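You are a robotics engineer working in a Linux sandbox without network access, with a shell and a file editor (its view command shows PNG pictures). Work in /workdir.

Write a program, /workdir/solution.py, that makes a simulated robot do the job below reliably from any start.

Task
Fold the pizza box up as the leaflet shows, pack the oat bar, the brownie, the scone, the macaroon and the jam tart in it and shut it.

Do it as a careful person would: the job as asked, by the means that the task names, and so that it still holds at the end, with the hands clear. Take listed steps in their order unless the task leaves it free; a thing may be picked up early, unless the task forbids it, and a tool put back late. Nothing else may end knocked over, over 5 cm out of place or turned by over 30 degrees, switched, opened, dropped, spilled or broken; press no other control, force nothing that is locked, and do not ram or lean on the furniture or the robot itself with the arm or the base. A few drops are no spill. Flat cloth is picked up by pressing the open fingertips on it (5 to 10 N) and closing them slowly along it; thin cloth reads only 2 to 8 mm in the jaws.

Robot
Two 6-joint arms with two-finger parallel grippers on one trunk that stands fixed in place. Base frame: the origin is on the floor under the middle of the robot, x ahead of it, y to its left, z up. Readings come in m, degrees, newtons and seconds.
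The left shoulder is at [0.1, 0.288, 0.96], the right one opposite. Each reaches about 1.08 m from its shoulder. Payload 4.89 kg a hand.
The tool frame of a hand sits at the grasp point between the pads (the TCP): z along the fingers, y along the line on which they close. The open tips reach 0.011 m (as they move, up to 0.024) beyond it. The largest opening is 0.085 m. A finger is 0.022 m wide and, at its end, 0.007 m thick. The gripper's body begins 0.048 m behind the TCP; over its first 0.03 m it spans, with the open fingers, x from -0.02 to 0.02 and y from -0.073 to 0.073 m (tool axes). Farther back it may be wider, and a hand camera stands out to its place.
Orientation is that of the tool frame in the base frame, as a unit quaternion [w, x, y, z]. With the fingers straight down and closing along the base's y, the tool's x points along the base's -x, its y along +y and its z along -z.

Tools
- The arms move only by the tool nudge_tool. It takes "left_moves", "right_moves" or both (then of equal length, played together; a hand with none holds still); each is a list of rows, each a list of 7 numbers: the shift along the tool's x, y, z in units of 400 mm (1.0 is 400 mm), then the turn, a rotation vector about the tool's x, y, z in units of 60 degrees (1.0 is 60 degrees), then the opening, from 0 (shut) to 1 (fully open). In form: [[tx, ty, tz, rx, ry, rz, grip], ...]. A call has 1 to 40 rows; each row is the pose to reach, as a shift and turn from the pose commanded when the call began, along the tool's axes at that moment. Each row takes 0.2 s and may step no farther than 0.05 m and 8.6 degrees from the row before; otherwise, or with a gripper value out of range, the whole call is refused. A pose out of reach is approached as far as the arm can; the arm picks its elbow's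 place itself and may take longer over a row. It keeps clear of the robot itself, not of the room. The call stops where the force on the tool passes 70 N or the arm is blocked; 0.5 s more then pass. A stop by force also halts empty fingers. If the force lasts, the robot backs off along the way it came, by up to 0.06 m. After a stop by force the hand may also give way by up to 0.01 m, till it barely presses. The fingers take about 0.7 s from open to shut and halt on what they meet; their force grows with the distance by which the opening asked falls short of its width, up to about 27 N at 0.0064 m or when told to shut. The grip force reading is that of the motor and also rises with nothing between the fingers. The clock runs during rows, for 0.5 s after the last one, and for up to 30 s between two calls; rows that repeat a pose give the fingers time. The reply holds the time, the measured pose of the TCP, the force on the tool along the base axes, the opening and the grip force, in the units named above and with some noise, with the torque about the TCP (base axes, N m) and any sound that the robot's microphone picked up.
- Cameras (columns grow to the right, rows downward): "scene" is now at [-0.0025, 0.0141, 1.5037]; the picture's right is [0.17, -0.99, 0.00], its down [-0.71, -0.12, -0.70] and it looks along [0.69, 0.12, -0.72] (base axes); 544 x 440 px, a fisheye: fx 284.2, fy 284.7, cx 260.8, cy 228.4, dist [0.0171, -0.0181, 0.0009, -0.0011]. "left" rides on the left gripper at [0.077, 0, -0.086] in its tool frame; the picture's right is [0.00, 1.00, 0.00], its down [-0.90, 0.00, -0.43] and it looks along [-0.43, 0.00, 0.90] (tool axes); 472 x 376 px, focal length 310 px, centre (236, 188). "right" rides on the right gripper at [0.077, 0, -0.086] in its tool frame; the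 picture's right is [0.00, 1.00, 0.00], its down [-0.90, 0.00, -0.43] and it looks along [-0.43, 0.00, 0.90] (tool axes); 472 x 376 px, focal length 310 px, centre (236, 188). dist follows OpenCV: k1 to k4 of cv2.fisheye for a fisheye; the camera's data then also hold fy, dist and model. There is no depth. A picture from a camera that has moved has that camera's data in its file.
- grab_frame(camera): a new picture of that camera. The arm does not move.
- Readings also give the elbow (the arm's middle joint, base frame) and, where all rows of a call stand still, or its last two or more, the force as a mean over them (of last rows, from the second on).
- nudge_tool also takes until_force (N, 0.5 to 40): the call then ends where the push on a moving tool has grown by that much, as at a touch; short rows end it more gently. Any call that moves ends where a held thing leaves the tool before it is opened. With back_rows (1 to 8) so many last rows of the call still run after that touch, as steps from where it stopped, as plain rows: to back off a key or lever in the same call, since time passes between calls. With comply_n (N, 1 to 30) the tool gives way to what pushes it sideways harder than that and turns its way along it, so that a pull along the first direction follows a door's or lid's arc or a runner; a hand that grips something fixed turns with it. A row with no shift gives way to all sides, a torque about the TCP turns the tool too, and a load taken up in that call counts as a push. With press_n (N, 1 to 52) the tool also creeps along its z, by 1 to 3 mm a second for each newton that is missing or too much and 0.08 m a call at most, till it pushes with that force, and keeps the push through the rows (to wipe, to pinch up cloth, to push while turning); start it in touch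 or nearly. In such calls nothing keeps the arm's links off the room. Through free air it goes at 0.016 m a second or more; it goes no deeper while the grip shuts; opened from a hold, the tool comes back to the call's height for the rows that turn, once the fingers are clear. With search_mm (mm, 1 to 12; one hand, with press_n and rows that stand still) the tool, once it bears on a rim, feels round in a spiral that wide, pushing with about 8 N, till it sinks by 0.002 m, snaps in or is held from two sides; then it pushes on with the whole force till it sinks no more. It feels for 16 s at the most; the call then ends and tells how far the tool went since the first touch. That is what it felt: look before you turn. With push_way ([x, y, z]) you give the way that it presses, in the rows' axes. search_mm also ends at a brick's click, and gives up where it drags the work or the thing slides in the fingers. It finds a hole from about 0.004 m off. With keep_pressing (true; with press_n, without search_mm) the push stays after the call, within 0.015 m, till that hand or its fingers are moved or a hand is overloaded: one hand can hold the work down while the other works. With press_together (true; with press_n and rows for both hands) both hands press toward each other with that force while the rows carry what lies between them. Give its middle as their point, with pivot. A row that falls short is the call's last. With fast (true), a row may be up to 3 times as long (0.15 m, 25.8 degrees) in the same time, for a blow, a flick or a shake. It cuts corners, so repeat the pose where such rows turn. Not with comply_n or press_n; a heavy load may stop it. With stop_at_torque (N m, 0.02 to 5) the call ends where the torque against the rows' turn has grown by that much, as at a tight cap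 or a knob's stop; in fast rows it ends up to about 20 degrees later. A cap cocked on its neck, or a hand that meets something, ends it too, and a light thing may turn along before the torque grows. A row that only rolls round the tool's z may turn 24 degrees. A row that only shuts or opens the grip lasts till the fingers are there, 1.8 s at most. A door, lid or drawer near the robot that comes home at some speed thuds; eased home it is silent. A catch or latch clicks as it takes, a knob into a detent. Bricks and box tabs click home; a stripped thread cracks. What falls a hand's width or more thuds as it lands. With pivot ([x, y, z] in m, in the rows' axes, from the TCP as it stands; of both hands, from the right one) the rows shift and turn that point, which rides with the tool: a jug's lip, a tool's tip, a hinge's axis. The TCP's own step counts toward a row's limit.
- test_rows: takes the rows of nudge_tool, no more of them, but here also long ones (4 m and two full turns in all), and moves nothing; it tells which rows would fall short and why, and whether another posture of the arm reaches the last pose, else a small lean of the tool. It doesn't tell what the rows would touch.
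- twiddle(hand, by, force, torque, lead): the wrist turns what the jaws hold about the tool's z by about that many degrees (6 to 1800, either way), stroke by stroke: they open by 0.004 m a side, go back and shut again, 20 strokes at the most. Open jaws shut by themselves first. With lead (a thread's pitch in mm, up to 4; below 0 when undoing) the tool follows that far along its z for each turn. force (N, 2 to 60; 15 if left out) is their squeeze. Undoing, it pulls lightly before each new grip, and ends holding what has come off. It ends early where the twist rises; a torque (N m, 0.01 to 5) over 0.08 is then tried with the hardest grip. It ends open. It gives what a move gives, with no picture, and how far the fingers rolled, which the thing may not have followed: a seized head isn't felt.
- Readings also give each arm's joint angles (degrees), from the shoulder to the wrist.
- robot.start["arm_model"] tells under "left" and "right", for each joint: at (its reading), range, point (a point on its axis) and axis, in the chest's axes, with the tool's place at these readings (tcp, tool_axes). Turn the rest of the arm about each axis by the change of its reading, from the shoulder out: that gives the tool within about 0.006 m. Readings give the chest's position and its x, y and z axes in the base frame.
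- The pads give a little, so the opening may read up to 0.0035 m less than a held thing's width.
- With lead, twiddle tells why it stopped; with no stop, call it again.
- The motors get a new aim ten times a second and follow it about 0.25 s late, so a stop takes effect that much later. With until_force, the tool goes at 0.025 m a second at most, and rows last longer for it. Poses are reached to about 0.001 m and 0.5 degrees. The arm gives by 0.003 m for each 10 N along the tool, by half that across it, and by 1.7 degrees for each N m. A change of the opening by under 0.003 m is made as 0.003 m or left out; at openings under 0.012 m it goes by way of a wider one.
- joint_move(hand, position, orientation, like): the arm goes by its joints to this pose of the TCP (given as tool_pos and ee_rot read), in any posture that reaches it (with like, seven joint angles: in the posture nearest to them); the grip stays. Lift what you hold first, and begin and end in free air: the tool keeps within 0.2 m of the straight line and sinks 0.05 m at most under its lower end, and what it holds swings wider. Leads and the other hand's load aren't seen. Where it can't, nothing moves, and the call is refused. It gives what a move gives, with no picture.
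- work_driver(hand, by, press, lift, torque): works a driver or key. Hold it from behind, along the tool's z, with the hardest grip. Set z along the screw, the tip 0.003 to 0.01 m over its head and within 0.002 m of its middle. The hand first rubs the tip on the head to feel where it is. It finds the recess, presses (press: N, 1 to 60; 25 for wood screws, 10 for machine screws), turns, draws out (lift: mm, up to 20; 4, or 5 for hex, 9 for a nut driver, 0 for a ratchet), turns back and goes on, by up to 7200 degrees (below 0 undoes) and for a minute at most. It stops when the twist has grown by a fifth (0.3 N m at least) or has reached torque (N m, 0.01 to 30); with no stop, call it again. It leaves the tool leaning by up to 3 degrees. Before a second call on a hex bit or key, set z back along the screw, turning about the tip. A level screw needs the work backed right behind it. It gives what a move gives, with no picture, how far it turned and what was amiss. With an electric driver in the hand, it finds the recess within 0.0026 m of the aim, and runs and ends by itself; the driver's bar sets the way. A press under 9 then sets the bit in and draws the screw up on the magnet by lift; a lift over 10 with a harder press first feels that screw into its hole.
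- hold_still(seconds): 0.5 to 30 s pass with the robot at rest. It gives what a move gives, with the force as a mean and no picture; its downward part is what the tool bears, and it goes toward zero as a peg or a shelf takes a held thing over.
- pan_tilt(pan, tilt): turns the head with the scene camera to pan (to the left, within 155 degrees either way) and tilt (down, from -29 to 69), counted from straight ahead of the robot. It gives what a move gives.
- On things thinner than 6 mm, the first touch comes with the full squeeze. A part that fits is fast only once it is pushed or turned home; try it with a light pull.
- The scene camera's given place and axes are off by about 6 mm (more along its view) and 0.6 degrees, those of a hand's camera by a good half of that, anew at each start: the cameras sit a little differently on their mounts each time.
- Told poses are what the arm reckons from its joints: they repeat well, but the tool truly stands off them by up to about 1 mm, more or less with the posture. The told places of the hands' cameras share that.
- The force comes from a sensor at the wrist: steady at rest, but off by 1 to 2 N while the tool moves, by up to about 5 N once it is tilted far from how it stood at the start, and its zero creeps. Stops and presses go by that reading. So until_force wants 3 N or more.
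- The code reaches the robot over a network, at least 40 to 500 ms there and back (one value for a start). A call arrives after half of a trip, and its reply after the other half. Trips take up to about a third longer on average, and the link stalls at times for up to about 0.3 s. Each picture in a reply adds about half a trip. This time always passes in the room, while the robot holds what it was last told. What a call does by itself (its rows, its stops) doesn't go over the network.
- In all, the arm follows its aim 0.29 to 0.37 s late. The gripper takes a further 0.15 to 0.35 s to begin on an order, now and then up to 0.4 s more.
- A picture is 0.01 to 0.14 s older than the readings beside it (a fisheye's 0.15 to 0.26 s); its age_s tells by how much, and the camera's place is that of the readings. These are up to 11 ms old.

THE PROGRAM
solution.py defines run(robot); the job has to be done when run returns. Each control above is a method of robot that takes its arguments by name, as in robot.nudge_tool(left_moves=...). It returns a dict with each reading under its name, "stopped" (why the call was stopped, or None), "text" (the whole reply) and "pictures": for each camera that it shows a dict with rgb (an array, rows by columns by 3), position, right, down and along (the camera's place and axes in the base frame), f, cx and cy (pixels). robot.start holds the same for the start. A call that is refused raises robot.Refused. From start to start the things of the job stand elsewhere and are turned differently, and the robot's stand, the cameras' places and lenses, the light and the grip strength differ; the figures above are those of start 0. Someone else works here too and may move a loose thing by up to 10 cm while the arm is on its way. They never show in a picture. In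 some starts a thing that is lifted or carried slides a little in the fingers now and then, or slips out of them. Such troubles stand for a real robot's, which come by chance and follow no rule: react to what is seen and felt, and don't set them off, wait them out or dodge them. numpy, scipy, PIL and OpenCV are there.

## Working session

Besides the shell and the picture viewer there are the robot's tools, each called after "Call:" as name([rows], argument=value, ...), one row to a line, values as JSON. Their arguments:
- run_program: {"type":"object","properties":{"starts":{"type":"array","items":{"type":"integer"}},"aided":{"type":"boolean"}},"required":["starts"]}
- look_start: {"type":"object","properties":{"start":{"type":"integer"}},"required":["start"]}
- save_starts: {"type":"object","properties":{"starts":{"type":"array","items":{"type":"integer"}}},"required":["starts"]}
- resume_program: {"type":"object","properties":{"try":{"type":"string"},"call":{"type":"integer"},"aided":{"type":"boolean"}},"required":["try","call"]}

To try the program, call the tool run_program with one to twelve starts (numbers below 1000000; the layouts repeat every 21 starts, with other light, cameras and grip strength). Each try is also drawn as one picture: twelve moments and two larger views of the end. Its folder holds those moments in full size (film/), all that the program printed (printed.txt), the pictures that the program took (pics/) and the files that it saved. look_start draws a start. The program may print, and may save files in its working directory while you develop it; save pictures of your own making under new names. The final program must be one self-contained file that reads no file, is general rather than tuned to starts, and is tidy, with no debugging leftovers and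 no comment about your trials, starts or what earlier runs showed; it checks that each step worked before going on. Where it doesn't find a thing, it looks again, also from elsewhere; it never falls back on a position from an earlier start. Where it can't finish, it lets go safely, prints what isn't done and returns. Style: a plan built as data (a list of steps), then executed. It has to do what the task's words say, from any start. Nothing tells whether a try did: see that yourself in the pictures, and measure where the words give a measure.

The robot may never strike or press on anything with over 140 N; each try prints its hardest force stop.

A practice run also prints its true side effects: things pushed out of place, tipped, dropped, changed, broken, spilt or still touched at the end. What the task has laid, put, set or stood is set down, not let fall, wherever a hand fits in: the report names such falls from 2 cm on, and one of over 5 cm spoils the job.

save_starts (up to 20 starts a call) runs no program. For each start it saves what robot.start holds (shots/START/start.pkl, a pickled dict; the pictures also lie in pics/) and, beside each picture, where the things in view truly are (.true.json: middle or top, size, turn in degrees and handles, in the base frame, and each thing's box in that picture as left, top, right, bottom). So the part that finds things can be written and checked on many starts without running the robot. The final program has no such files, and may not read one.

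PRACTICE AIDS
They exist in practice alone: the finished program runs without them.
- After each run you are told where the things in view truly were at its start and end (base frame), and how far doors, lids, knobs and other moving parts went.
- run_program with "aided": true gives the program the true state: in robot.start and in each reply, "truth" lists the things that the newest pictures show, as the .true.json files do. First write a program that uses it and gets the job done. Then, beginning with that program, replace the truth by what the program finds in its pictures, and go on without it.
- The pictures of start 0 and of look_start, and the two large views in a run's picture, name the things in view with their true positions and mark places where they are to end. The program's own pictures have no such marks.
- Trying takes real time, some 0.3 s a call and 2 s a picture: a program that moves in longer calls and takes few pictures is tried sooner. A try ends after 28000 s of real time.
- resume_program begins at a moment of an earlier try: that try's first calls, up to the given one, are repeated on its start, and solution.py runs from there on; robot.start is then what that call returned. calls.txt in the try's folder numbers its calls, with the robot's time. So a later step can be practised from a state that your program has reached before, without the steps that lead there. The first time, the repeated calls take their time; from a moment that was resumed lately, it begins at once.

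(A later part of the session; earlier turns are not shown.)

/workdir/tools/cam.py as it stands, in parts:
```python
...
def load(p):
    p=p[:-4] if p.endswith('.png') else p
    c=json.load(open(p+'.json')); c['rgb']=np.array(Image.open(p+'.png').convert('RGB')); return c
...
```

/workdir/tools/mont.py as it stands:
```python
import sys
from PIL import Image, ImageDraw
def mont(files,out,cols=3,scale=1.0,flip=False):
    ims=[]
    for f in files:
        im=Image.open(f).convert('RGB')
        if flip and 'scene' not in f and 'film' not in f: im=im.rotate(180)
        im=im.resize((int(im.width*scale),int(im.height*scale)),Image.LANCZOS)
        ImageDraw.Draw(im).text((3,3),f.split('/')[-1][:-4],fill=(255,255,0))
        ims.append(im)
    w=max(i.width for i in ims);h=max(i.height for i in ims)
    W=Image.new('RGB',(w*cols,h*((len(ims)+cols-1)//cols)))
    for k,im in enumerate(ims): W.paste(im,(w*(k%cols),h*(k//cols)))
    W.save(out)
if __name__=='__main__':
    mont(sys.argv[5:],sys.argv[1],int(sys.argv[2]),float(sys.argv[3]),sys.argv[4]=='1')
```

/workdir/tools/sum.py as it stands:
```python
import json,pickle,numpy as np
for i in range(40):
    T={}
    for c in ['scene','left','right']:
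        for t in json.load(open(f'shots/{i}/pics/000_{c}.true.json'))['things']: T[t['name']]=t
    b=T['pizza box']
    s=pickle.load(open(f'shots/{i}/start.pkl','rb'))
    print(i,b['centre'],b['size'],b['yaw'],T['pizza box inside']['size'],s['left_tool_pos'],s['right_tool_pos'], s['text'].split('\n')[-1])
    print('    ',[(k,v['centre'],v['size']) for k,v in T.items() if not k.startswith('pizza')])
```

```bash
cd /workdir; ls runs/004_start10/pics | head -80; ls start0/pics; python tools/sum.py 2>/dev/null | head -50
```

```text
000_left.json
000_left.png
000_right.json
000_right.png
000_scene.json
000_scene.png
002_right.json
002_right.png
005_right.json
005_right.png
007_right.json
007_right.png
010_right.json
010_right.png
012_right.json
012_right.png
016_right.json
016_right.png
018_right.json
018_right.png
021_right.json
021_right.png
023_right.json
023_right.png
000_left.json
000_left.png
000_right.json
000_right.png
000_scene.json
000_scene.png
0 [0.757, 0.064, 0.741] [0.183, 0.193, 0.003] -173.0 [0.156, 0.156] [0.4079, 0.384, 1.0527] [0.5605, 0.002, 1.0307] head pan, tilt: [9.6, 45.8]
     [('oat bar', [0.97, 0.447, 0.76], [0.066, 0.036, 0.02]), ('brownie', [0.887, 0.503, 0.762], [0.046, 0.046, 0.024]), ('scone', [0.955, 0.357, 0.763], [0.05, 0.051, 0.025]), ('macaroon', [0.88, 0.403, 0.763], [0.044, 0.044, 0.026]), ('jam tart', [0.809, 0.454, 0.76], [0.049, 0.049, 0.02])]
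1 [0.714, 0.07, 0.741] [0.183, 0.193, 0.003] -179.0 [0.156, 0.156] [0.5297, 0.4194, 0.9768] [0.5598, -0.0249, 0.992] head pan, tilt: [17.7, 46.5]
     [('oat bar', [0.871, 0.449, 0.76], [0.066, 0.036, 0.02]), ('brownie', [0.773, 0.471, 0.762], [0.046, 0.046, 0.024]), ('scone', [0.889, 0.36, 0.763], [0.05, 0.051, 0.025]), ('macaroon', [0.803, 0.376, 0.763], [0.044, 0.044, 0.026]), ('jam tart', [0.717, 0.397, 0.76], [0.049, 0.049, 0.02])]
2 [0.767, 0.078, 0.741] [0.183, 0.193, 0.003] 171.0 [0.156, 0.156] [0.4725, 0.4417, 0.9788] [0.5598, -0.0315, 0.9908] head pan, tilt: [-7.7, 28.9]
     [('oat bar', [0.858, 0.36, 0.76], [0.066, 0.036, 0.02]), ('brownie', [0.948, 0.404, 0.762], [0.046, 0.046, 0.024]), ('scone', [0.787, 0.418, 0.763], [0.05, 0.051, 0.025]), ('macaroon', [0.865, 0.459, 0.763], [0.044, 0.044, 0.026]), ('jam tart', [0.945, 0.496, 0.76], [0.049, 0.049, 0.02])]
3 [0.628, -0.379, 0.741] [0.183, 0.193, 0.003] 150.0 [0.156, 0.156] [0.5485, 0.1149, 0.9745] [0.5847, -0.3965, 1.0117] head pan, tilt: [-2.1, 24.4]
     [('oat bar', [0.933, -0.173, 0.76], [0.066, 0.036, 0.02]), ('brownie', [1.001, -0.1, 0.762], [0.046, 0.046, 0.024]), ('scone', [0.847, -0.145, 0.763], [0.05, 0.051, 0.025]), ('macaroon', [0.904, -0.078, 0.763], [0.044, 0.044, 0.026]), ('jam tart', [0.965, -0.015, 0.76], [0.049, 0.049, 0.02]), ('leaflet', [0.817, -0.581, 0.888], [0.42, 0.115, 0.296])]
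4 [0.792, 0.004, 0.741] [0.183, 0.193, 0.003] 173.0 [0.156, 0.156] [0.4416, 0.345, 1.0692] [0.5854, -0.0984, 1.0161] head pan, tilt: [7.5, 41.9]
     [('oat bar', [0.842, 0.466, 0.76], [0.066, 0.036, 0.02]), ('brownie', [0.829, 0.367, 0.762], [0.046, 0.046, 0.024]), ('scone', [0.929, 0.494, 0.763], [0.05, 0.051, 0.025]), ('macaroon', [0.921, 0.406, 0.763], [0.044, 0.044, 0.026]), ('jam tart', [0.908, 0.319, 0.76], [0.049, 0.049, 0.02])]
5 [0.785, 0.035, 0.741] [0.183, 0.193, 0.003] -175.0 [0.156, 0.156] [0.5047, 0.5026, 1.0798] [0.597, -0.0806, 1.0126] head pan, tilt: [7.1, 39.0]
     [('oat bar', [0.769, 0.463, 0.76], [0.066, 0.036, 0.02]), ('brownie', [0.836, 0.389, 0.762], [0.046, 0.046, 0.024]), ('scone', [0.805, 0.547, 0.763], [0.05, 0.051, 0.025]), ('macaroon', [0.866, 0.484, 0.763], [0.044, 0.044, 0.026]), ('jam tart', [0.924, 0.417, 0.76], [0.049, 0.049, 0.02])]
6 [0.774, 0.055, 0.741] [0.183, 0.193, 0.003] 178.0 [0.156, 0.156] [0.5635, 0.4518, 0.9739] [0.5558, -0.0738, 1.0651] head pan, tilt: [12.8, 42.6]
     [('oat bar', [0.85, 0.407, 0.76], [0.066, 0.036, 0.02]), ('brownie', [0.928, 0.47, 0.762], [0.046, 0.046, 0.024]), ('scone', [0.768, 0.449, 0.763], [0.05, 0.051, 0.025]), ('macaroon', [0.835, 0.506, 0.763], [0.044, 0.044, 0.026]), ('jam tart', [0.905, 0.559, 0.76], [0.049, 0.049, 0.02]), ('serving board', [0.863, 0.471, 0.745], [0.165, 0.26, 0.01])]
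7 [0.724, 0.024, 0.741] [0.183, 0.193, 0.003] 174.0 [0.156, 0.156] [0.397, 0.3961, 1.0622] [0.5605, -0.0049, 1.0688] head pan, tilt: [15.6, 43.9]
     [('oat bar', [0.874, 0.427, 0.76], [0.066, 0.036, 0.02]), ('brownie', [0.783, 0.469, 0.762], [0.046, 0.046, 0.024]), ('scone', [0.874, 0.335, 0.763], [0.05, 0.051, 0.025]), ('macaroon', [0.792, 0.37, 0.763], [0.044, 0.044, 0.026]), ('jam tart', [0.713, 0.408, 0.76], [0.049, 0.049, 0.02])]
8 [0.749, 0.087, 0.741] [0.183, 0.193, 0.003] -174.0 [0.156, 0.156] [0.5465, 0.5031, 0.9988] [0.5598, -0.0112, 1.0247] head pan, tilt: [11.9, 42.2]
     [('oat bar', [0.867, 0.519, 0.76], [0.066, 0.036, 0.02]), ('brownie', [0.8, 0.444, 0.762], [0.046, 0.046, 0.024]), ('scone', [0.954, 0.492, 0.763], [0.05, 0.051, 0.025]), ('macaroon', [0.897, 0.424, 0.763], [0.044, 0.044, 0.026]), ('jam tart', [0.837, 0.36, 0.76], [0.049, 0.049, 0.02]), ('serving board', [0.865, 0.454, 0.745], [0.165, 0.26, 0.01])]
9 [0.778, 0.022, 0.741] [0.183, 0.193, 0.003] 168.0 [0.156, 0.156] [0.4789, 0.4346, 0.987] [0.5561, -0.0694, 1.0524] head pan, tilt: [15.4, 42.7]
     [('oat bar', [0.845, 0.451, 0.76], [0.066, 0.036, 0.02]), ('brownie', [0.799, 0.362, 0.762], [0.046, 0.046, 0.024]), ('scone', [0.936, 0.448, 0.763], [0.05, 0.051, 0.025]), ('macaroon', [0.899, 0.368, 0.763], [0.044, 0.044, 0.026]), ('jam tart', [0.857, 0.29, 0.76], [0.049, 0.049, 0.02])]
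10 [0.763, 0.003, 0.741] [0.183, 0.193, 0.003] -180.0 [0.156, 0.156] [0.486, 0.3666, 1.0523] [0.5531, -0.0904, 1.0659] head pan, tilt: [15.4, 44.0]
     [('oat bar', [0.866, 0.435, 0.76], [0.066, 0.036, 0.02]), ('brownie', [0.769, 0.458, 0.762], [0.046, 0.046, 0.024]), ('scone', [0.883, 0.345, 0.763], [0.05, 0.051, 0.025]), ('macaroon', [0.797, 0.363, 0.763], [0.044, 0.044, 0.026]), ('jam tart', [0.712, 0.386, 0.76], [0.049, 0.049, 0.02]), ('serving board', [0.807, 0.406, 0.745], [0.165, 0.26, 0.01])]
11 [0.83, -0.023, 0.741] [0.183, 0.193, 0.003] 155.0 [0.156, 0.156] [0.5494, 0.384, 0.9991] [0.5561, -0.0684, 1.0541] head pan, tilt: [-11.1, 32.9]
     [('oat bar', [0.935, 0.373, 0.76], [0.066, 0.036, 0.02]), ('brownie', [0.876, 0.454, 0.762], [0.046, 0.046, 0.024]), ('scone', [0.89, 0.293, 0.763], [0.05, 0.051, 0.025]), ('macaroon', [0.836, 0.363, 0.763], [0.044, 0.044, 0.026]), ('jam tart', [0.786, 0.435, 0.76], [0.049, 0.049, 0.02]), ('serving board', [0.871, 0.389, 0.745], [0.165, 0.26, 0.01])]
12 [0.725, 0.065, 0.741] [0.183, 0.193, 0.003] -165.0 [0.156, 0.156] [0.4954, 0.4696, 1.0508] [0.5594, -0.0232, 1.0486] head pan, tilt: [20.8, 49.6]
     [('oat bar', [0.728, 0.333, 0.76], [0.066, 0.036, 0.02]), ('brownie', [0.822, 0.366, 0.762], [0.046, 0.046, 0.024]), ('scone', [0.665, 0.398, 0.763], [0.05, 0.051, 0.025]), ('macaroon', [0.746, 0.43, 0.763], [0.044, 0.044, 0.026]), ('jam tart', [0.83, 0.458, 0.76], [0.049, 0.049, 0.02]), ('serving board', [0.761, 0.389, 0.745], [0.165, 0.26, 0.01])]
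13 [0.731, 0.084, 0.741] [0.183, 0.193, 0.003] 179.0 [0.156, 0.156] [0.4424, 0.4713, 1.0441] [0.5597, 0.0213, 1.0242] head pan, tilt: [21.7, 22.7]
     [('oat bar', [0.824, 0.495, 0.76], [0.066, 0.036, 0.02]), ('brownie', [0.737, 0.544, 0.762], [0.046, 0.046, 0.024]), ('scone', [0.816, 0.404, 0.763], [0.05, 0.051, 0.025]), ('macaroon', [0.738, 0.444, 0.763], [0.044, 0.044, 0.026]), ('jam tart', [0.663, 0.49, 0.76], [0.049, 0.049, 0.02])]
14 [0.574, -0.533, 0.741] [0.183, 0.193, 0.003] 137.0 [0.156, 0.156] [0.6393, -0.0176, 0.9985] [0.466, -0.4738, 0.9807] head pan, tilt: [-22.7, 46.5]
     [('oat bar', [0.806, -0.198, 0.76], [0.066, 0.036, 0.02]), ('brownie', [0.774, -0.293, 0.762], [0.046, 0.046, 0.024]), ('scone', [0.897, -0.19, 0.763], [0.05, 0.051, 0.025]), ('macaroon', [0.871, -0.274, 0.763], [0.044, 0.044, 0.026]), ('jam tart', [0.841, -0.356, 0.76], [0.049, 0.049, 0.02]), ('leaflet', [0.69, -0.7, 0.888], [0.42, 0.115, 0.296])]
15 [0.763, 0.099, 0.741] [0.183, 0.193, 0.003] 179.0 [0.156, 0.156] [0.4195, 0.3716, 1.0412] [0.5583, -0.0484, 0.9989] head pan, tilt: [19.8, 19.3]
     [('oat bar', [0.929, 0.438, 0.76], [0.066, 0.036, 0.02]), ('brownie', [0.83, 0.431, 0.762], [0.046, 0.046, 0.024]), ('scone', [0.973, 0.358, 0.763], [0.05, 0.051, 0.025]), ('macaroon', [0.886, 0.349, 0.763], [0.044, 0.044, 0.026]), ('jam tart', [0.798, 0.345, 0.76], [0.049, 0.049, 0.02])]
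16 [0.711, -0.38, 0.741] [0.183, 0.193, 0.003] 134.0 [0.156, 0.156] [0.5478, 0.1169, 1.0767] [0.6565, -0.4136, 1.0455] head pan, tilt: [-24.2, 27.5]
     [('oat bar', [0.955, -0.181, 0.76], [0.066, 0.036, 0.02]), ('brownie', [1.007, -0.096, 0.762], [0.046, 0.046, 0.024]), ('scone', [0.864, -0.171, 0.763], [0.05, 0.051, 0.025]), ('macaroon', [0.908, -0.094, 0.763], [0.044, 0.044, 0.026]), ('jam tart', [0.955, -0.02, 0.76], [0.049, 0.049, 0.02]), ('leaflet', [0.823, -0.568, 0.888], [0.42, 0.115, 0.296])]
17 [0.75, 0.065, 0.741] [0.183, 0.193, 0.003] -179.0 [0.156, 0.156] [0.4128, 0.4602, 1.0053] [0.5597, -0.0026, 1.073] head pan, tilt: [13.1, 43.5]
     [('oat bar', [0.905, 0.374, 0.76], [0.066, 0.036, 0.02]), ('brownie', [0.974, 0.446, 0.762], [0.046, 0.046, 0.024]), ('scone', [0.818, 0.404, 0.763], [0.05, 0.051, 0.025]), ('macaroon', [0.877, 0.469, 0.763], [0.044, 0.044, 0.026]), ('jam tart', [0.939, 0.532, 0.76], [0.049, 0.049, 0.02])]
18 [0.773, 0.007, 0.741] [0.183, 0.193, 0.003] 179.0 [0.156, 0.156] [0.4732, 0.4736, 1.0094] [0.5597, 0.0272, 1.0632] head pan, tilt: [9.2, 40.2]
     [('oat bar', [0.881, 0.526, 0.76], [0.066, 0.036, 0.02]), ('brownie', [0.877, 0.426, 0.762], [0.046, 0.046, 0.024]), ('scone', [0.965, 0.561, 0.763], [0.05, 0.051, 0.025]), ('macaroon', [0.965, 0.473, 0.763], [0.044, 0.044, 0.026]), ('jam tart', [0.96, 0.385, 0.76], [0.049, 0.049, 0.02])]
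19 [0.765, 0.054, 0.741] [0.183, 0.193, 0.003] -173.0 [0.156, 0.156] [0.5194, 0.4476, 1.0444] [0.5591, -0.0399, 1.0513] head pan, tilt: [20.0, 44.2]
     [('oat bar', [0.885, 0.515, 0.76], [0.066, 0.036, 0.02]), ('brownie', [0.815, 0.444, 0.762], [0.046, 0.046, 0.024]), ('scone', [0.971, 0.484, 0.763], [0.05, 0.051, 0.025]), ('macaroon', [0.911, 0.419, 0.763], [0.044, 0.044, 0.026]), ('jam tart', [0.848, 0.358, 0.76], [0.049, 0.049, 0.02])]
20 [0.631, -0.38, 0.741] [0.183, 0.193, 0.003] 142.0 [0.156, 0.156] [0.555, 0.078, 1.071] [0.6467, -0.4793, 1.0164] head pan, tilt: [-36.0, 49.7]
     [('oat bar', [0.858, -0.182, 0.76], [0.066, 0.036, 0.02]), ('brownie', [0.947, -0.228, 0.762], [0.046, 0.046, 0.024]), ('scone', [0.862, -0.091, 0.763], [0.05, 0.051, 0.025]), ('macaroon', [0.942, -0.128, 0.763], [0.044, 0.044, 0.026]), ('jam tart', [1.019, -0.17, 0.76], [0.049, 0.049, 0.02]), ('leaflet', [0.752, -0.639, 0.888], [0.42, 0.115, 0.296])]
21 [0.757, 0.064, 0.741] [0.183, 0.193, 0.003] -173.0 [0.156, 0.156] [0.4455, 0.4697, 1.0461] [0.5574, -0.0566, 1.0432] head pan, tilt: [11.3, 42.5]
     [('oat bar', [0.97, 0.446, 0.76], [0.066, 0.036, 0.02]), ('brownie', [0.887, 0.502, 0.762], [0.046, 0.046, 0.024]), ('scone', [0.955, 0.356, 0.763], [0.05, 0.051, 0.025]), ('macaroon', [0.881, 0.403, 0.763], [0.044, 0.044, 0.026]), ('jam tart', [0.809, 0.454, 0.76], [0.049, 0.049, 0.02])]
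22 [0.714, 0.07, 0.741] [0.183, 0.193, 0.003] -179.0 [0.156, 0.156] [0.5137, 0.4271, 0.9905] [0.605, -0.0605, 0.9993] head pan, tilt: [15.9, 44.1]
     [('oat bar', [0.871, 0.449, 0.76], [0.066, 0.036, 0.02]), ('brownie', [0.773, 0.471, 0.762], [0.046, 0.046, 0.024]), ('scone', [0.889, 0.36, 0.763], [0.05, 0.051, 0.025]), ('macaroon', [0.803, 0.376, 0.763], [0.044, 0.044, 0.026]), ('jam tart', [0.717, 0.397, 0.76], [0.049, 0.049, 0.02])]
23 [0.767, 0.078, 0.741] [0.183, 0.193, 0.003] 171.0 [0.156, 0.156] [0.5476, 0.4439, 1.0464] [0.5564, -0.063, 1.0491] head pan, tilt: [14.0, 41.4]
     [('oat bar', [0.858, 0.36, 0.76], [0.066, 0.036, 0.02]), ('brownie', [0.948, 0.404, 0.762], [0.046, 0.046, 0.024]), ('scone', [0.787, 0.417, 0.763], [0.05, 0.051, 0.025]), ('macaroon', [0.865, 0.459, 0.763], [0.044, 0.044, 0.026]), ('jam tart', [0.945, 0.496, 0.76], [0.049, 0.049, 0.02])]
24 [0.628, -0.379, 0.741] [0.183, 0.193, 0.003] 150.0 [0.156, 0.156] [0.6267, 0.1186, 0.9746] [0.5195, -0.4216, 0.9802] head pan, tilt: [-40.9, 36.2]
     [('oat bar', [0.933, -0.173, 0.76], [0.066, 0.036, 0.02]), ('brownie', [1.001, -0.1, 0.762], [0.046, 0.046, 0.024]), ('scone', [0.847, -0.145, 0.763], [0.05, 0.051, 0.025]), ('macaroon', [0.904, -0.078, 0.763], [0.044, 0.044, 0.026]), ('jam tart', [0.965, -0.015, 0.76], [0.049, 0.049, 0.02])]
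```

View /workdir/start0/pics/000_scene.png

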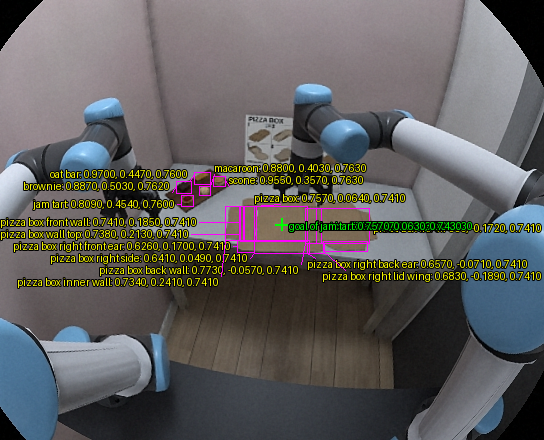

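```bash
cd /workdir; python tools/mont.py view/a.png 3 1.0 1 runs/004_start10/pics/0{02,05,07,10,12,16,18,21,23}_right.png
```

```text
(no output)
```

View /workdir/view/a.png

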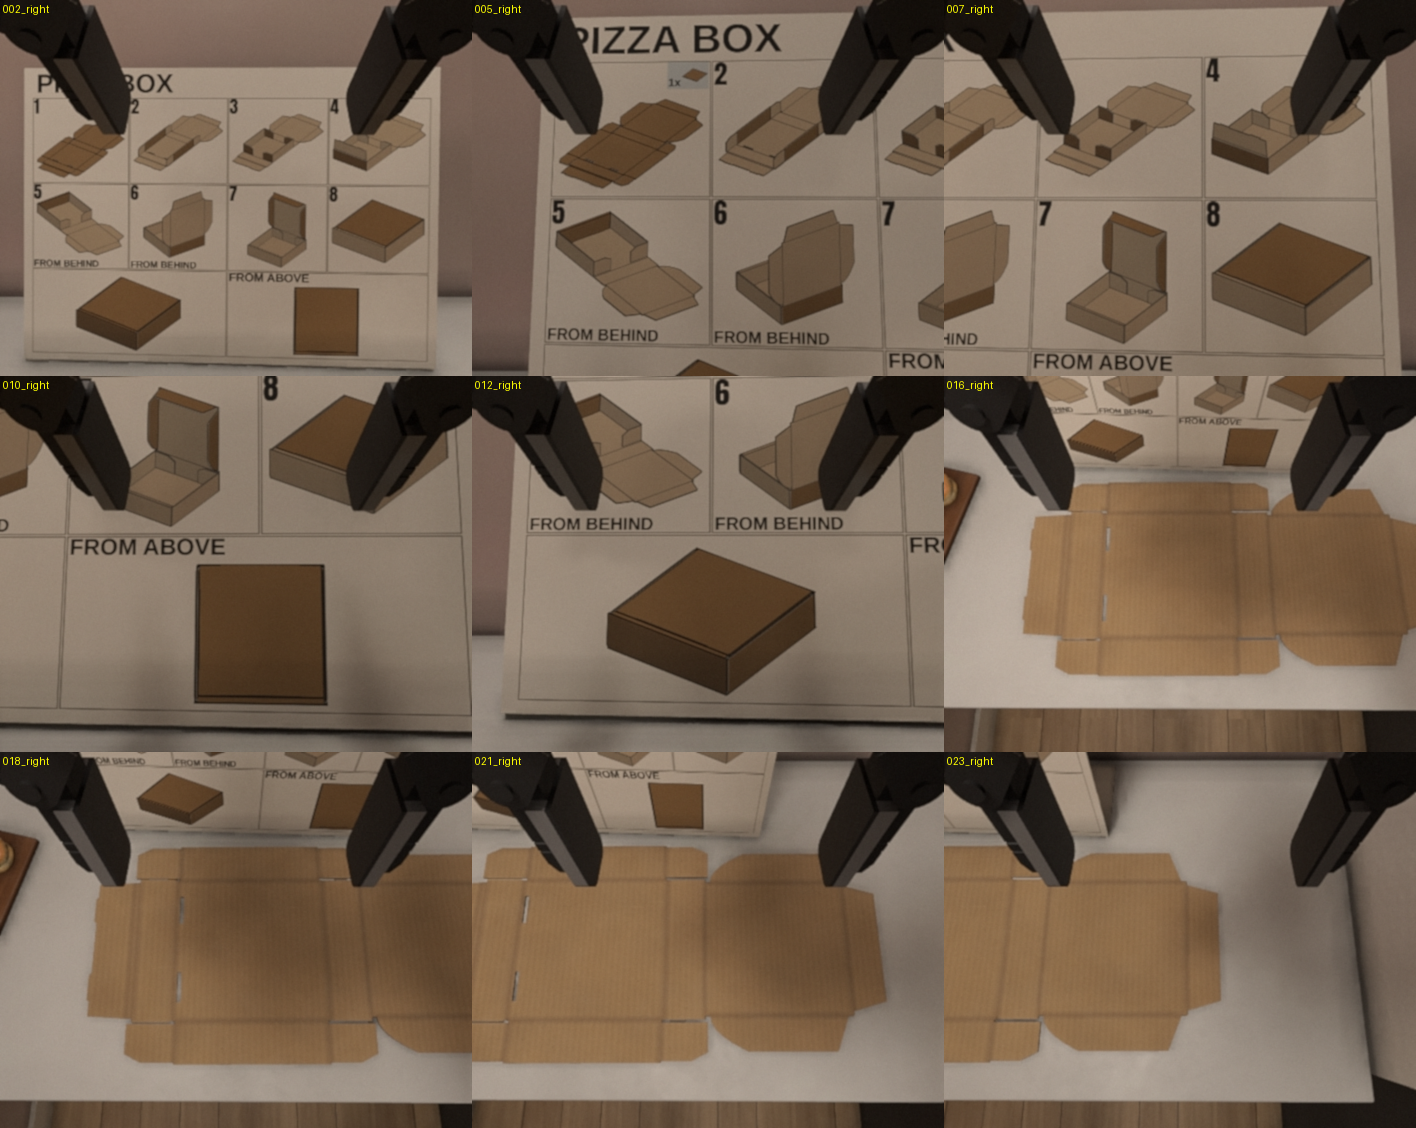

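```bash
cd /workdir; python - <<'E'
import pickle,numpy as np
for i in (10,14):
    s=pickle.load(open(f'shots/{i}/start.pkl','rb'))
    print([k for k in s])
    for h in ('left','right'):
        m=s['arm_model'][h]
        print(h,{k:v for k,v in m.items() if k!='joints'})
        for j in m.get('joints',[]): print('  ',j)
        print(s[h+'_joint angles'],s[h+'_tool_pos'],s[h+'_ee_rot'],s[h+'_elbow'])
    print(s['chest position'] if 'chest position' in s else '')
E
```

```text
['stopped', 'text', 't', 'left_tool_pos', 'left_ee_rot', 'left_force', 'left_moment', 'left_gripper_width', 'left_finger_force', 'left_joint angles', 'left_elbow', 'right_tool_pos', 'right_ee_rot', 'right_force', 'right_moment', 'right_gripper_width', 'right_finger_force', 'right_joint angles', 'right_elbow', 'chest position', 'chest axes', 'head pan, tilt', 'pictures', 'arm_model']
left {'at': [-11.08, -10.17, 0.0, 112.55, 102.36, 89.99, -11.12], 'range': [[-170.0, 170.0], [-95.0, 112.0], [0.0, 0.0], [2.0, 164.0], [-66.0, 273.0], [-170.0, 170.0], [-175.0, 175.0]], 'point': [[0.06, 0.42, 0.0], [0.0865, 0.2846, 0.0], [0.0865, 0.2846, 0.0], [-0.0123, 0.3987, 0.4183], [0.3634, 0.4723, 0.3343], [0.3878, 0.3476, 0.3343], [0.486, 0.3668, 0.2343]], 'axis': [[0.0, 0.0, -1.0], [-0.1921, 0.9814, 0.0], [0.0, 0.0, 0.0], [-0.1921, 0.9814, 0.0], [0.1921, -0.9814, 0.0], [0.9814, 0.1921, -0.0003], [0.0002, 0.0002, 1.0]], 'slides': [False, False, False, False, False, False, False], 'tcp': [0.4859, 0.3668, 0.0922], 'tool_axes': [[-1.0, 0.0007, 0.0002], [0.0007, 1.0, -0.0002], [-0.0002, -0.0002, -1.0]]}
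[-11.1, -10.2, 0.0, 112.5, 102.4, 90.0, -11.1] [0.486, 0.3666, 1.0523] [0.0, 0.001, 1.0, 0.0] [-0.012, 0.399, 1.3779]
right {'at': [20.75, 12.59, 0.0, 87.17, 99.53, 90.06, 20.69], 'range': [[-170.0, 170.0], [-95.0, 112.0], [0.0, 0.0], [2.0, 164.0], [-66.0, 273.0], [-170.0, 170.0], [-175.0, 175.0]], 'point': [[0.06, -0.42, 0.0], [0.0111, -0.291, 0.0], [0.0111, -0.291, 0.0], [0.1442, -0.3806, 0.4148], [0.5054, -0.2438, 0.3483], [0.4604, -0.125, 0.3483], [0.5536, -0.0898, 0.2479]], 'axis': [[0.0, 0.0, 1.0], [-0.3543, 0.9351, 0.0], [0.0, 0.0, 0.0], [-0.3543, 0.9351, 0.0], [0.3543, -0.9351, 0.0], [-0.9351, -0.3543, 0.0042], [-0.0035, -0.0025, -1.0]], 'slides': [False, False, False, False, False, False, False], 'tcp': [0.5531, -0.0902, 0.1058], 'tool_axes': [[-1.0, -0.001, 0.0035], [-0.0011, 1.0, -0.0025], [-0.0035, -0.0025, -1.0]]}
[20.7, 12.6, 0.0, 87.2, 99.5, 90.1, 20.7] [0.5531, -0.0904, 1.0659] [-0.002, 0.0, 1.0, -0.001] [0.1441, -0.381, 1.3749]
[-0.0, 0.0, 0.96]
['stopped', 'text', 't', 'left_tool_pos', 'left_ee_rot', 'left_force', 'left_moment', 'left_gripper_width', 'left_finger_force', 'left_joint angles', 'left_elbow', 'right_tool_pos', 'right_ee_rot', 'right_force', 'right_moment', 'right_gripper_width', 'right_finger_force', 'right_joint angles', 'right_elbow', 'chest position', 'chest axes', 'head pan, tilt', 'pictures', 'arm_model']
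left {'at': [26.4, 32.67, 0.0, 68.69, 101.3, 89.96, 26.37], 'range': [[-170.0, 170.0], [-95.0, 112.0], [0.0, 0.0], [2.0, 164.0], [-66.0, 273.0], [-170.0, 170.0], [-175.0, 175.0]], 'point': [[0.06, 0.42, 0.0], [-0.0014, 0.2964, 0.0], [-0.0014, 0.2964, 0.0], [0.2624, 0.3117, 0.3578], [0.6066, 0.1408, 0.2806], [0.5501, 0.0271, 0.2806], [0.6396, -0.0174, 0.1805]], 'axis': [[0.0, 0.0, -1.0], [0.4447, 0.8957, 0.0], [0.0, 0.0, 0.0], [0.4447, 0.8957, 0.0], [-0.4447, -0.8957, 0.0], [0.8957, -0.4447, -0.0008], [0.0011, 0.0003, 1.0]], 'slides': [False, False, False, False, False, False, False], 'tcp': [0.6394, -0.0175, 0.0385], 'tool_axes': [[-1.0, 0.0005, 0.0011], [0.0005, 1.0, -0.0003], [-0.0011, -0.0003, -1.0]]}
[26.4, 32.7, 0.0, 68.7, 101.3, 90.0, 26.4] [0.6393, -0.0176, 0.9985] [-0.001, 0.0, 1.0, 0.0] [0.262, 0.312, 1.3179]
right {'at': [-26.67, -9.83, 0.0, 123.31, 113.47, 89.99, -26.67], 'range': [[-170.0, 170.0], [-95.0, 112.0], [0.0, 0.0], [2.0, 164.0], [-66.0, 273.0], [-170.0, 170.0], [-175.0, 175.0]], 'point': [[0.06, -0.42, 0.0], [0.1219, -0.2967, 0.0], [0.1219, -0.2967, 0.0], [-0.0017, -0.3812, 0.4188], [0.3196, -0.5426, 0.2625], [0.3766, -0.4291, 0.2625], [0.466, -0.474, 0.1625]], 'axis': [[0.0, 0.0, 1.0], [0.4489, 0.8936, 0.0], [0.0, 0.0, 0.0], [0.4489, 0.8936, 0.0], [-0.4489, -0.8936, 0.0], [-0.8936, 0.4489, 0.0002], [-0.0002, 0.0002, -1.0]], 'slides': [False, False, False, False, False, False, False], 'tcp': [0.4659, -0.4739, 0.0205], 'tool_axes': [[-1.0, 0.0001, 0.0002], [0.0001, 1.0, 0.0002], [-0.0002, 0.0002, -1.0]]}
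[-26.7, -9.8, 0.0, 123.3, 113.5, 90.0, -26.7] [0.466, -0.4738, 0.9807] [0.0, 0.0, 1.0, 0.0] [-0.0019, -0.381, 1.3791]
[-0.0001, 0.0001, 0.96]
```

```bash
cd /workdir; ls runs/005_start18/pics runs/013_start10 runs/013_start10/film; head -30 runs/013_start10/calls.txt; tail -30 runs/013_start10/printed.txt
```

```text
runs/005_start18/pics:
000_left.json
000_left.png
000_right.json
000_right.png
000_scene.json
000_scene.png
007_right.json
007_right.png
011_right.json
011_right.png
014_right.json
014_right.png
018_right.json
018_right.png
021_right.json
021_right.png
025_right.json
025_right.png
027_right.json
027_right.png
030_right.json
030_right.png
032_right.json
032_right.png
036_left.json
036_left.png

runs/013_start10:
calls.txt
film
film.png
pics
printed.txt
solution.py

runs/013_start10/film:
00_12s.png
01_23s.png
02_36s.png
03_47s.png
04_54s.png
05_57s.png
06_63s.png
07_70s.png
08_75s.png
09_80s.png
10_103s.png
11_104s.png
1 1.9 s nudge_tool
2 5.3 s nudge_tool
3 6.6 s nudge_tool
4 8.3 s nudge_tool
5 9.6 s nudge_tool
6 11.0 s nudge_tool
7 12.4 s nudge_tool
8 13.4 s nudge_tool
9 15.4 s nudge_tool
10 17.8 s nudge_tool
11 21.8 s nudge_tool
12 23.4 s nudge_tool
13 24.8 s nudge_tool
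14 26.4 s nudge_tool
15 29.9 s nudge_tool
16 30.1 s grab_frame
17 31.9 s nudge_tool
18 33.8 s nudge_tool
19 34.8 s nudge_tool
20 36.2 s nudge_tool
21 37.8 s nudge_tool
22 41.3 s nudge_tool
23 41.5 s grab_frame
24 42.5 s nudge_tool
25 44.1 s nudge_tool
26 45.9 s nudge_tool
27 47.3 s nudge_tool
28 49.0 s nudge_tool
29 52.6 s nudge_tool
30 54.0 s nudge_tool
0.002 t 54.0 L [0.7917, 0.0337, 0.7623] [1.0, 0.5, 33.1] R [0.6267, -0.0513, 0.7798] [-14.7, -3.5, -0.3] 
  TRUTH  {'right side': 19.4} [([0.768, 0.003, 0.741], -179.0, 0)]
0.004 t 55.6 L [0.7918, 0.0336, 0.7621] [-0.2, 0.2, 34.4] R [0.6283, -0.0511, 0.7832] [-14.7, -3.3, 0.3] 
  TRUTH  {'right side': 23.5} [([0.768, 0.003, 0.741], -179.0, 0)]
0.007 t 57.2 L [0.7919, 0.0337, 0.762] [1.1, 0.2, 34.3] R [0.6316, -0.0512, 0.7873] [-16.1, -3.2, 2.9] 
  TRUTH  {'right side': 29.3} [([0.769, 0.003, 0.741], -179.0, 0)]
0.011 t 58.8 L [0.792, 0.0339, 0.762] [2.1, 0.2, 33.9] R [0.6345, -0.0509, 0.7909] [-18.1, -4.0, 6.5] 
  TRUTH  {'right side': 34.2} [([0.77, 0.003, 0.741], -178.0, 0)]
0.016 t 60.4 L [0.7926, 0.0345, 0.7621] [3.2, 1.1, 34.4] R [0.6393, -0.0512, 0.7949] [-20.0, -3.9, 9.9] 
  TRUTH  {'right side': 40.1} [([0.771, 0.004, 0.741], -178.0, 0)]
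70 t 62.6 L [0.7926, 0.0345, 0.7621] [2.4, 1.5, 34.4] R [0.6515, -0.0509, 0.8055] [-11.7, -2.7, 10.4] 
  TRUTH held {'right side': 59.3} [([0.771, 0.004, 0.741], -178.0, 0)]
back t 65.8 L [0.7928, 0.0347, 0.7624] [1.1, 2.1, 36.1] R [0.6177, -0.0506, 0.7851] [-0.1, -0.1, -0.2] 
  TRUTH released {'right side': 28.8} [([0.771, 0.004, 0.741], -178.0, 0)]
90 t 69.6 L [0.7924, 0.0346, 0.7621] [1.4, 1.4, 35.0] R [0.6677, -0.0502, 0.8049] [-0.9, -0.1, 0.1] 
  TRUTH held {'right side': 28.8} [([0.771, 0.004, 0.741], -178.0, 0)]
back t 71.8 L [0.7926, 0.0346, 0.7622] [1.4, 2.2, 34.9] R [0.6282, -0.0508, 0.7939] [0.3, -0.2, -0.3] 
  TRUTH released {'right side': 28.8} [([0.771, 0.004, 0.741], -178.0, 0)]
110 t 74.8 L [0.7925, 0.0346, 0.7622] [0.8, 1.9, 35.6] R [0.6819, -0.0503, 0.8023] [-0.4, -0.1, -0.1] 
  TRUTH held {'right side': 28.8} [([0.771, 0.004, 0.741], -178.0, 0)]
back t 77.0 L [0.7926, 0.0346, 0.7622] [1.0, 2.0, 35.6] R [0.6412, -0.0504, 0.7991] [0.1, -0.1, -0.1] 
  TRUTH released {'right side': 28.8} [([0.771, 0.004, 0.741], -178.0, 0)]
130 t 80.0 L [0.7925, 0.0346, 0.7622] [0.3, 1.8, 35.5] R [0.694, -0.0497, 0.7968] [-0.7, 0.1, -0.2] 
  TRUTH held {'right side': 28.8} [([0.771, 0.004, 0.741], -178.0, 0)]
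back t 82.2 L [0.7925, 0.0346, 0.7622] [0.8, 2.0, 34.9] R [0.655, -0.0503, 0.7998] [-0.1, 0.3, 0.1] 
  TRUTH released {'right side': 28.8} [([0.771, 0.004, 0.741], -178.0, 0)]
  TRUTH later {'right side': 28.8} [([0.771, 0.004, 0.741], -178.0, 0)]
```

```bash
cd /workdir; python tools/mont.py view/a.png 3 1.0 1 runs/005_start18/pics/0{07,11,14,18,21,25,27,30,32}_right.png
```

```text
(no output)
```

View /workdir/view/a.png

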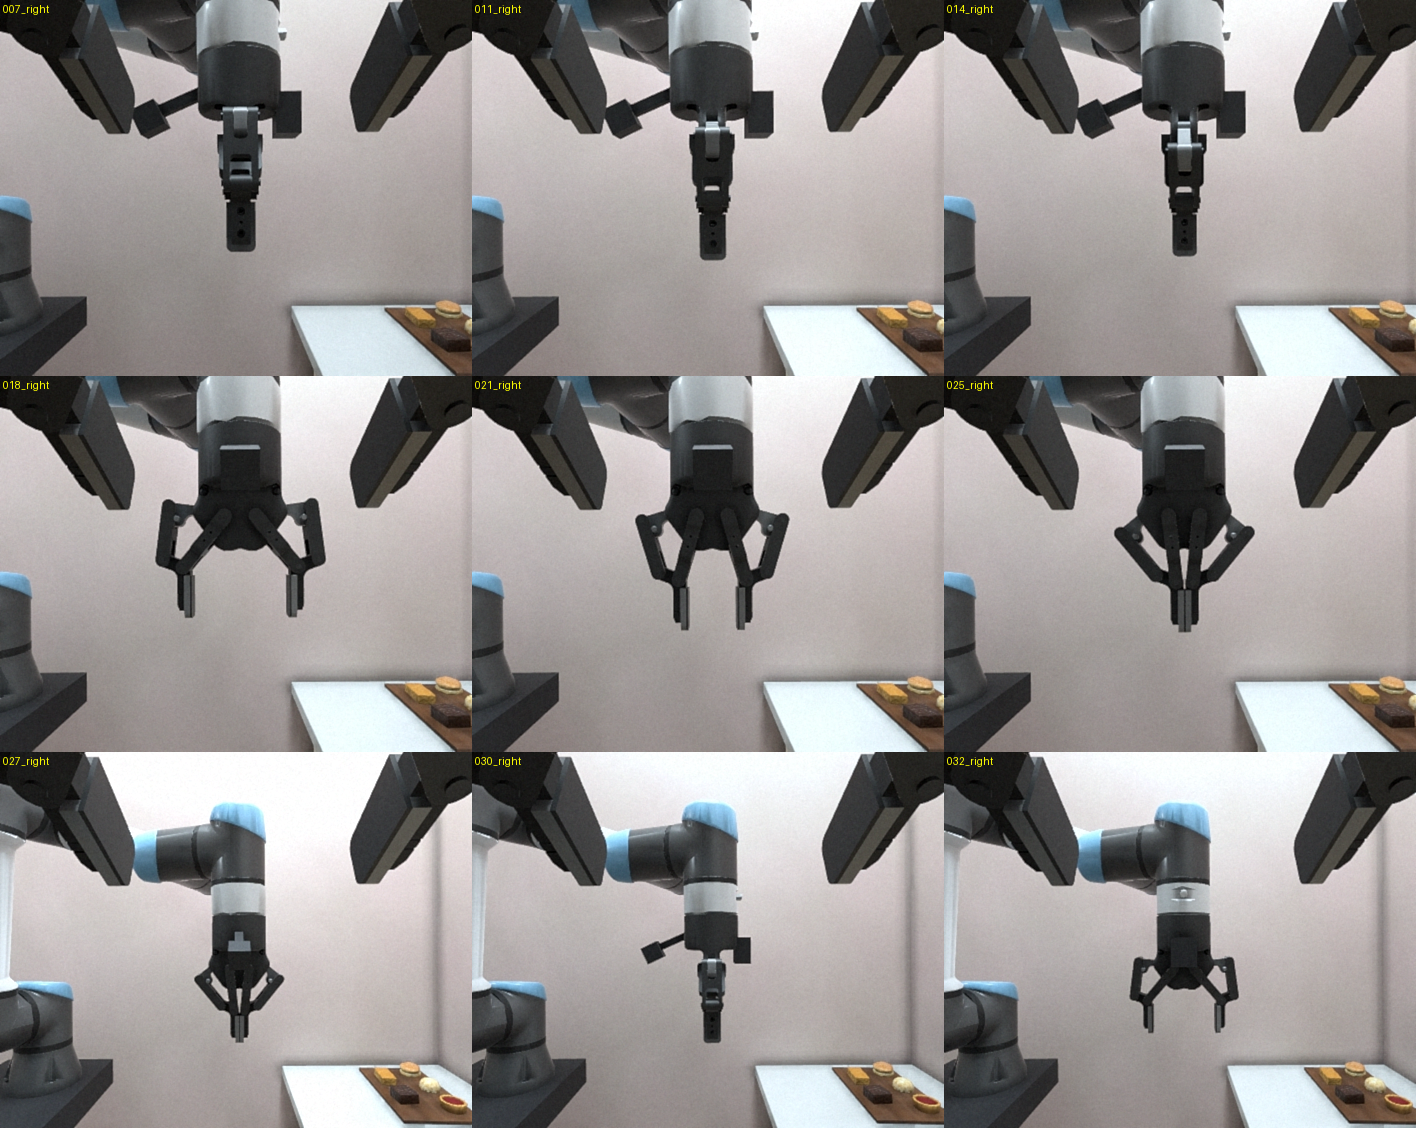

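```bash
cd /workdir; cat > tools/lib.py <<'E'
import numpy as np, math
from scipy.spatial.transform import Rotation as Rot
def q2R(q): return Rot.from_quat([q[1],q[2],q[3],q[0]]).as_matrix()
def unit(v): v=np.array(v,float); return v/np.linalg.norm(v)
def rot(axis,deg): return Rot.from_rotvec(unit(axis)*math.radians(deg)).as_matrix()
X,Y,Z=np.eye(3)
def aim(z,x):
    z=unit(z); x=np.array(x,float); x=unit(x-z*(x@z)); return np.stack([x,np.cross(z,x),z],1)
def lean(toward,deg,x):
    a=math.radians(deg); return aim(-Z*math.cos(a)-unit(toward)*math.sin(a),x)
def tipz(g): return 0.024-0.013*g**2.6
def tip_pts(g,side=0):
    w=0.0425*g; t=tipz(g)
    P=[[x,s*y,t] for x in(-0.011,0.011) for s in((-1,1) if side==0 else (side,)) for y in (w,w+0.007)]
    return np.array(P)
def support(R,d,g=0,side=0):
    return float(np.max(tip_pts(g,side)@R.T@np.array(d,float)))
class Bot:
    def __init__(s,robot):
        s.r=robot; s.last=robot.start; s.cmd={}; s.grip={}
        for h in('left','right'):
            s.sync(h); s.grip[h]=min(1,s.last[h+'_gripper_width']/0.085)
            if s.grip[h]<0.02: s.grip[h]=0
    def pos(s,h): return np.array(s.last[h+'_tool_pos'])
    def force(s,h): return np.array(s.last[h+'_force'])
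    def sync(s,h): s.cmd[h]=(s.pos(h),q2R(s.last[h+'_ee_rot']))
    def go(s,h,p,R=None,g=None,**kw): return s.path(h,[(p,R,g)],**kw)
    def path(s,h,poses,step=0.04,astep=8,hold=0,**kw):
        pp,RR=s.cmd[h]; gg=s.grip[h]; seq=[]
        for q in poses:
            q=tuple(q)+(None,None); p=pp if q[0] is None else np.array(q[0],float); R=RR if q[1] is None else q[1]; g=gg if q[2] is None else q[2]
            rv=Rot.from_matrix(RR.T@R).as_rotvec()
            n=max(1,math.ceil(np.linalg.norm(p-pp)/step-1e-6),math.ceil(np.degrees(np.linalg.norm(rv))/astep-1e-6))
            for k in range(1,n+1): seq.append((pp+(p-pp)*k/n,RR@Rot.from_rotvec(rv*k/n).as_matrix(),g))
            pp,RR,gg=p,R,g
        seq+=[seq[-1]]*hold
        for i in range(0,len(seq),40):
            p0,R0=s.cmd[h]; part=seq[i:i+40]
            rows=[[float(v) for v in list(R0.T@(p-p0)/0.4)+list(np.degrees(Rot.from_matrix(R0.T@R).as_rotvec())/60)+[g]] for p,R,g in part]
            s.last=s.r.nudge_tool(**{h+'_moves':rows},**kw)
            s.cmd[h]=part[-1][:2]; s.grip[h]=part[-1][2]
            if 'out of reach' in s.last['text']: print('!! OUT OF REACH',h,part[-1][0].round(3))
            if s.last['stopped']:
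                if 'until_force' not in kw: print('!! STOP',h,s.last['stopped'])
                s.cmd[h]=(s.pos(h),s.cmd[h][1] if 'until_force' in kw else q2R(s.last[h+'_ee_rot'])); break
        return s.last
    def say(s,tag=''):
        r=s.last
        ex=[l for l in r['text'].split('\n') if not l.startswith(('t:','left_','right_','chest','head','left joints','right joints'))]
        print(tag,'t',r['t'],'L',r['left_tool_pos'],r['left_force'],'R',r['right_tool_pos'],r['right_force'],[e[:90] for e in ex] or '')
    def truth(s,cam='scene',tag=''):
        r=s.r.grab_frame(camera=cam); T={t['name']:t for t in r.get('truth',[])}
        print('  TRUTH',tag,{k[10:]:v['now'] for k,v in T.items() if 'now' in v and abs(v['now'])>0.4},[(v['centre'],v['yaw'],v['tilt']) for k,v in T.items() if k=='pizza box'])
        return T
class Box:
    def __init__(s,c,psi): s.set(c,psi)
    def set(s,c,psi):
        s.c=np.array([c[0],c[1],0.74]); s.psi=psi; s.R=rot(Z,psi); s.X,s.Y=s.R[:,0],s.R[:,1]
    def __call__(s,x,y,z=0): return s.c+s.R@[x,y,z]
    def fit(s,T):
        M={'pizza box':('centre',0,0),'pizza box right side':('pivot',-0.0915,0),'pizza box left side':('pivot',0.0915,0),'pizza box front wall':('pivot',0,0.0965),'pizza box back wall':('pivot',0,-0.0965)}
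        if abs(T.get('pizza box back wall',{}).get('now',9))<3: M['pizza box lid']=('pivot',0,-0.147)
        A=np.array([v[1:] for k,v in M.items() if k in T]); B=np.array([T[k][v[0]][:2] for k,v in M.items() if k in T])
        if len(A)<2:
            if 'pizza box' in T: s.set(T['pizza box']['centre'],T['pizza box']['yaw']-180)
            return
        a,b=A-A.mean(0),B-B.mean(0); psi=math.degrees(math.atan2((a[:,0]*b[:,1]-a[:,1]*b[:,0]).sum(),(a*b).sum()))
        s.set(B.mean(0)-rot(Z,psi)[:2,:2]@A.mean(0),psi); print('  box',s.c.round(4),round(psi,1))
HALF=0.0015
def press(b,h,at,R,g,n,top=0.743):
    p=np.array([at[0],at[1],top])-R@[0,0,tipz(g)]; p[2]=top+support(R,-Z,g)
    b.path(h,[(p+[0,0,0.08],R,g)]); b.go(h,p+[0,0,0.004])
    b.go(h,p-[0,0,0.004],until_force=5,step=0.002)
    z=b.pos(h)[2]; b.cmd[h]=(np.array([p[0],p[1],z]),R)
    b.go(h,[p[0],p[1],z-n*0.0003],step=0.004,hold=2); print('  press',h,'dz',round(z-p[2],4),b.force(h))
def unpress(b,h,up=0.09):
    p=b.cmd[h][0]; b.path(h,[([p[0],p[1],b.pos(h)[2]+0.003],)],step=0.005); b.go(h,[p[0],p[1],b.pos(h)[2]+up])
def edge_lift(b,h,H,u,L,R,force,upto,g=0):
    """H: point on the crease at table level, u: outward"""
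    face=support(R,-u,g); low=support(R,-Z,g); mid=R@[0,0,tipz(g)]; side=np.cross(Z,u); o=-side*(mid@side)+u*face+Z*low
    E=H+u*L
    b.path(h,[(E+o+u*0.008+Z*0.08,R,g)]); b.go(h,E+o+u*0.008+Z*0.003)
    b.go(h,E+o+u*0.008-Z*0.004,until_force=4,step=0.001)
    dz=b.pos(h)[2]-(E+o)[2]; o=o+Z*(dz+0.0005)
    b.go(h,E+o+u*0.008,hold=1); f0=b.force(h)
    b.go(h,E+o-u*0.008,until_force=4,step=0.001); p=b.pos(h)
    r0=(p-o-H)@u; r=r0-force*0.00036
    for k in range(3):
        b.go(h,H+o+u*r,step=0.002,hold=2); f=(b.force(h)-f0)@u
        if f>force*0.9: break
        r-=(force-f)*0.0005
    re=(b.pos(h)-o-H)@u; print('  edge dz',round(dz,4),'r0',round(r0,4),'re',round(re,4),'r',round(r,4),'f',round(f,1))
    H2=H+u*(re-L); sq=re-r
    arc=lambda a,k=0: H2+o+(L-sq+k)*(u*math.cos(math.radians(a))+Z*math.sin(math.radians(a)))
    b.path(h,[(arc(a),) for a in np.linspace(0,upto,int(upto/3)+1)[1:]],hold=1); print('  lifted',(b.force(h)-f0).round(1),'angle',round(math.degrees(math.atan2((b.pos(h)-o-H2)[2],(b.pos(h)-o-H2)@u)),1))
    return H2,o,arc,sq
def fold_push(b,h,H,u,L,R,a0,a1,g=0,lap=0.010,back=60):
    face=support(R,-u,g); low=support(R,-Z,g); mid=R@[0,0,tipz(g)]; side=np.cross(Z,u); o=-side*(mid@side)+u*face+Z*low
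    def at(a):
        c,s=math.cos(math.radians(a)),math.sin(math.radians(a)); d=u*c+Z*s; m=-u*s+Z*c; P=H+Z*HALF-HALF*m+o
        if a<90: P=P+L*d-Z*lap; P[2]=max(P[2],o[2]+H[2]+0.002); return P
        return P+(L-lap)*d
    b.path(h,[(at(a0)+u*0.012+Z*0.002,R,g),(at(a0),)],step=0.02)
    b.path(h,[(at(a),) for a in np.linspace(a0,a1,int((a1-a0)/5)+1)],hold=2); print('  pushed',b.force(h),(b.pos(h)-at(a1)).round(4))
    return at
E
cat > tools/e1.py <<'E'
def run(robot):
    b=Bot(robot); B=Box([0.763,0.003],0)
    b.go('right',[0.5,-0.35,1.05],g=0); B.fit(b.truth())
    # drag with the left hand
    R=lean(B.Y,25,-B.Y)
    press(b,'left',B(0,-0.04),R,0.9,15)
    p=b.cmd['left'][0]; b.go('left',p+[-0.10,0,0],step=0.015,hold=1); b.say('dragged')
    unpress(b,'left'); B.fit(b.truth())
    for s in (-1,1):
        u=B.X*s
        press(b,'left',B(-s*0.02,0.01),lean(B.Y,40,-B.Y),0.7,45)
        R=aim(-Z,B.X*0+u) if s<0 else aim(-Z,-u)
        R=aim(-Z,-B.Y)
        if s<0: b.go('right',B(-0.15,-0.1,0.15),R)
        else: b.path('right',[(B(0,-0.15,0.15),R),(B(0.15,-0.1,0.15),)])
        H,o,arc,sq=edge_lift(b,'right',B(s*0.0915,-0.005),u,0.049,R,16,55)
        b.truth(tag='held')
        b.go('right',arc(50,sq+0.012),step=0.01); b.truth(tag='rel')
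        at=fold_push(b,'right',H,u,0.049,R,20,136); b.truth(tag='held')
        b.path('right',[(at(a),) for a in range(130,69,-10)]+[(at(70)+Z*0.08,)]); B.fit(b.truth(tag='rel'))
        b.go('right',B(s*0.1,-0.15,0.15))
        unpress(b,'left')
E
cat tools/lib.py tools/e1.py > solution.py
```

```text
(no output)
```

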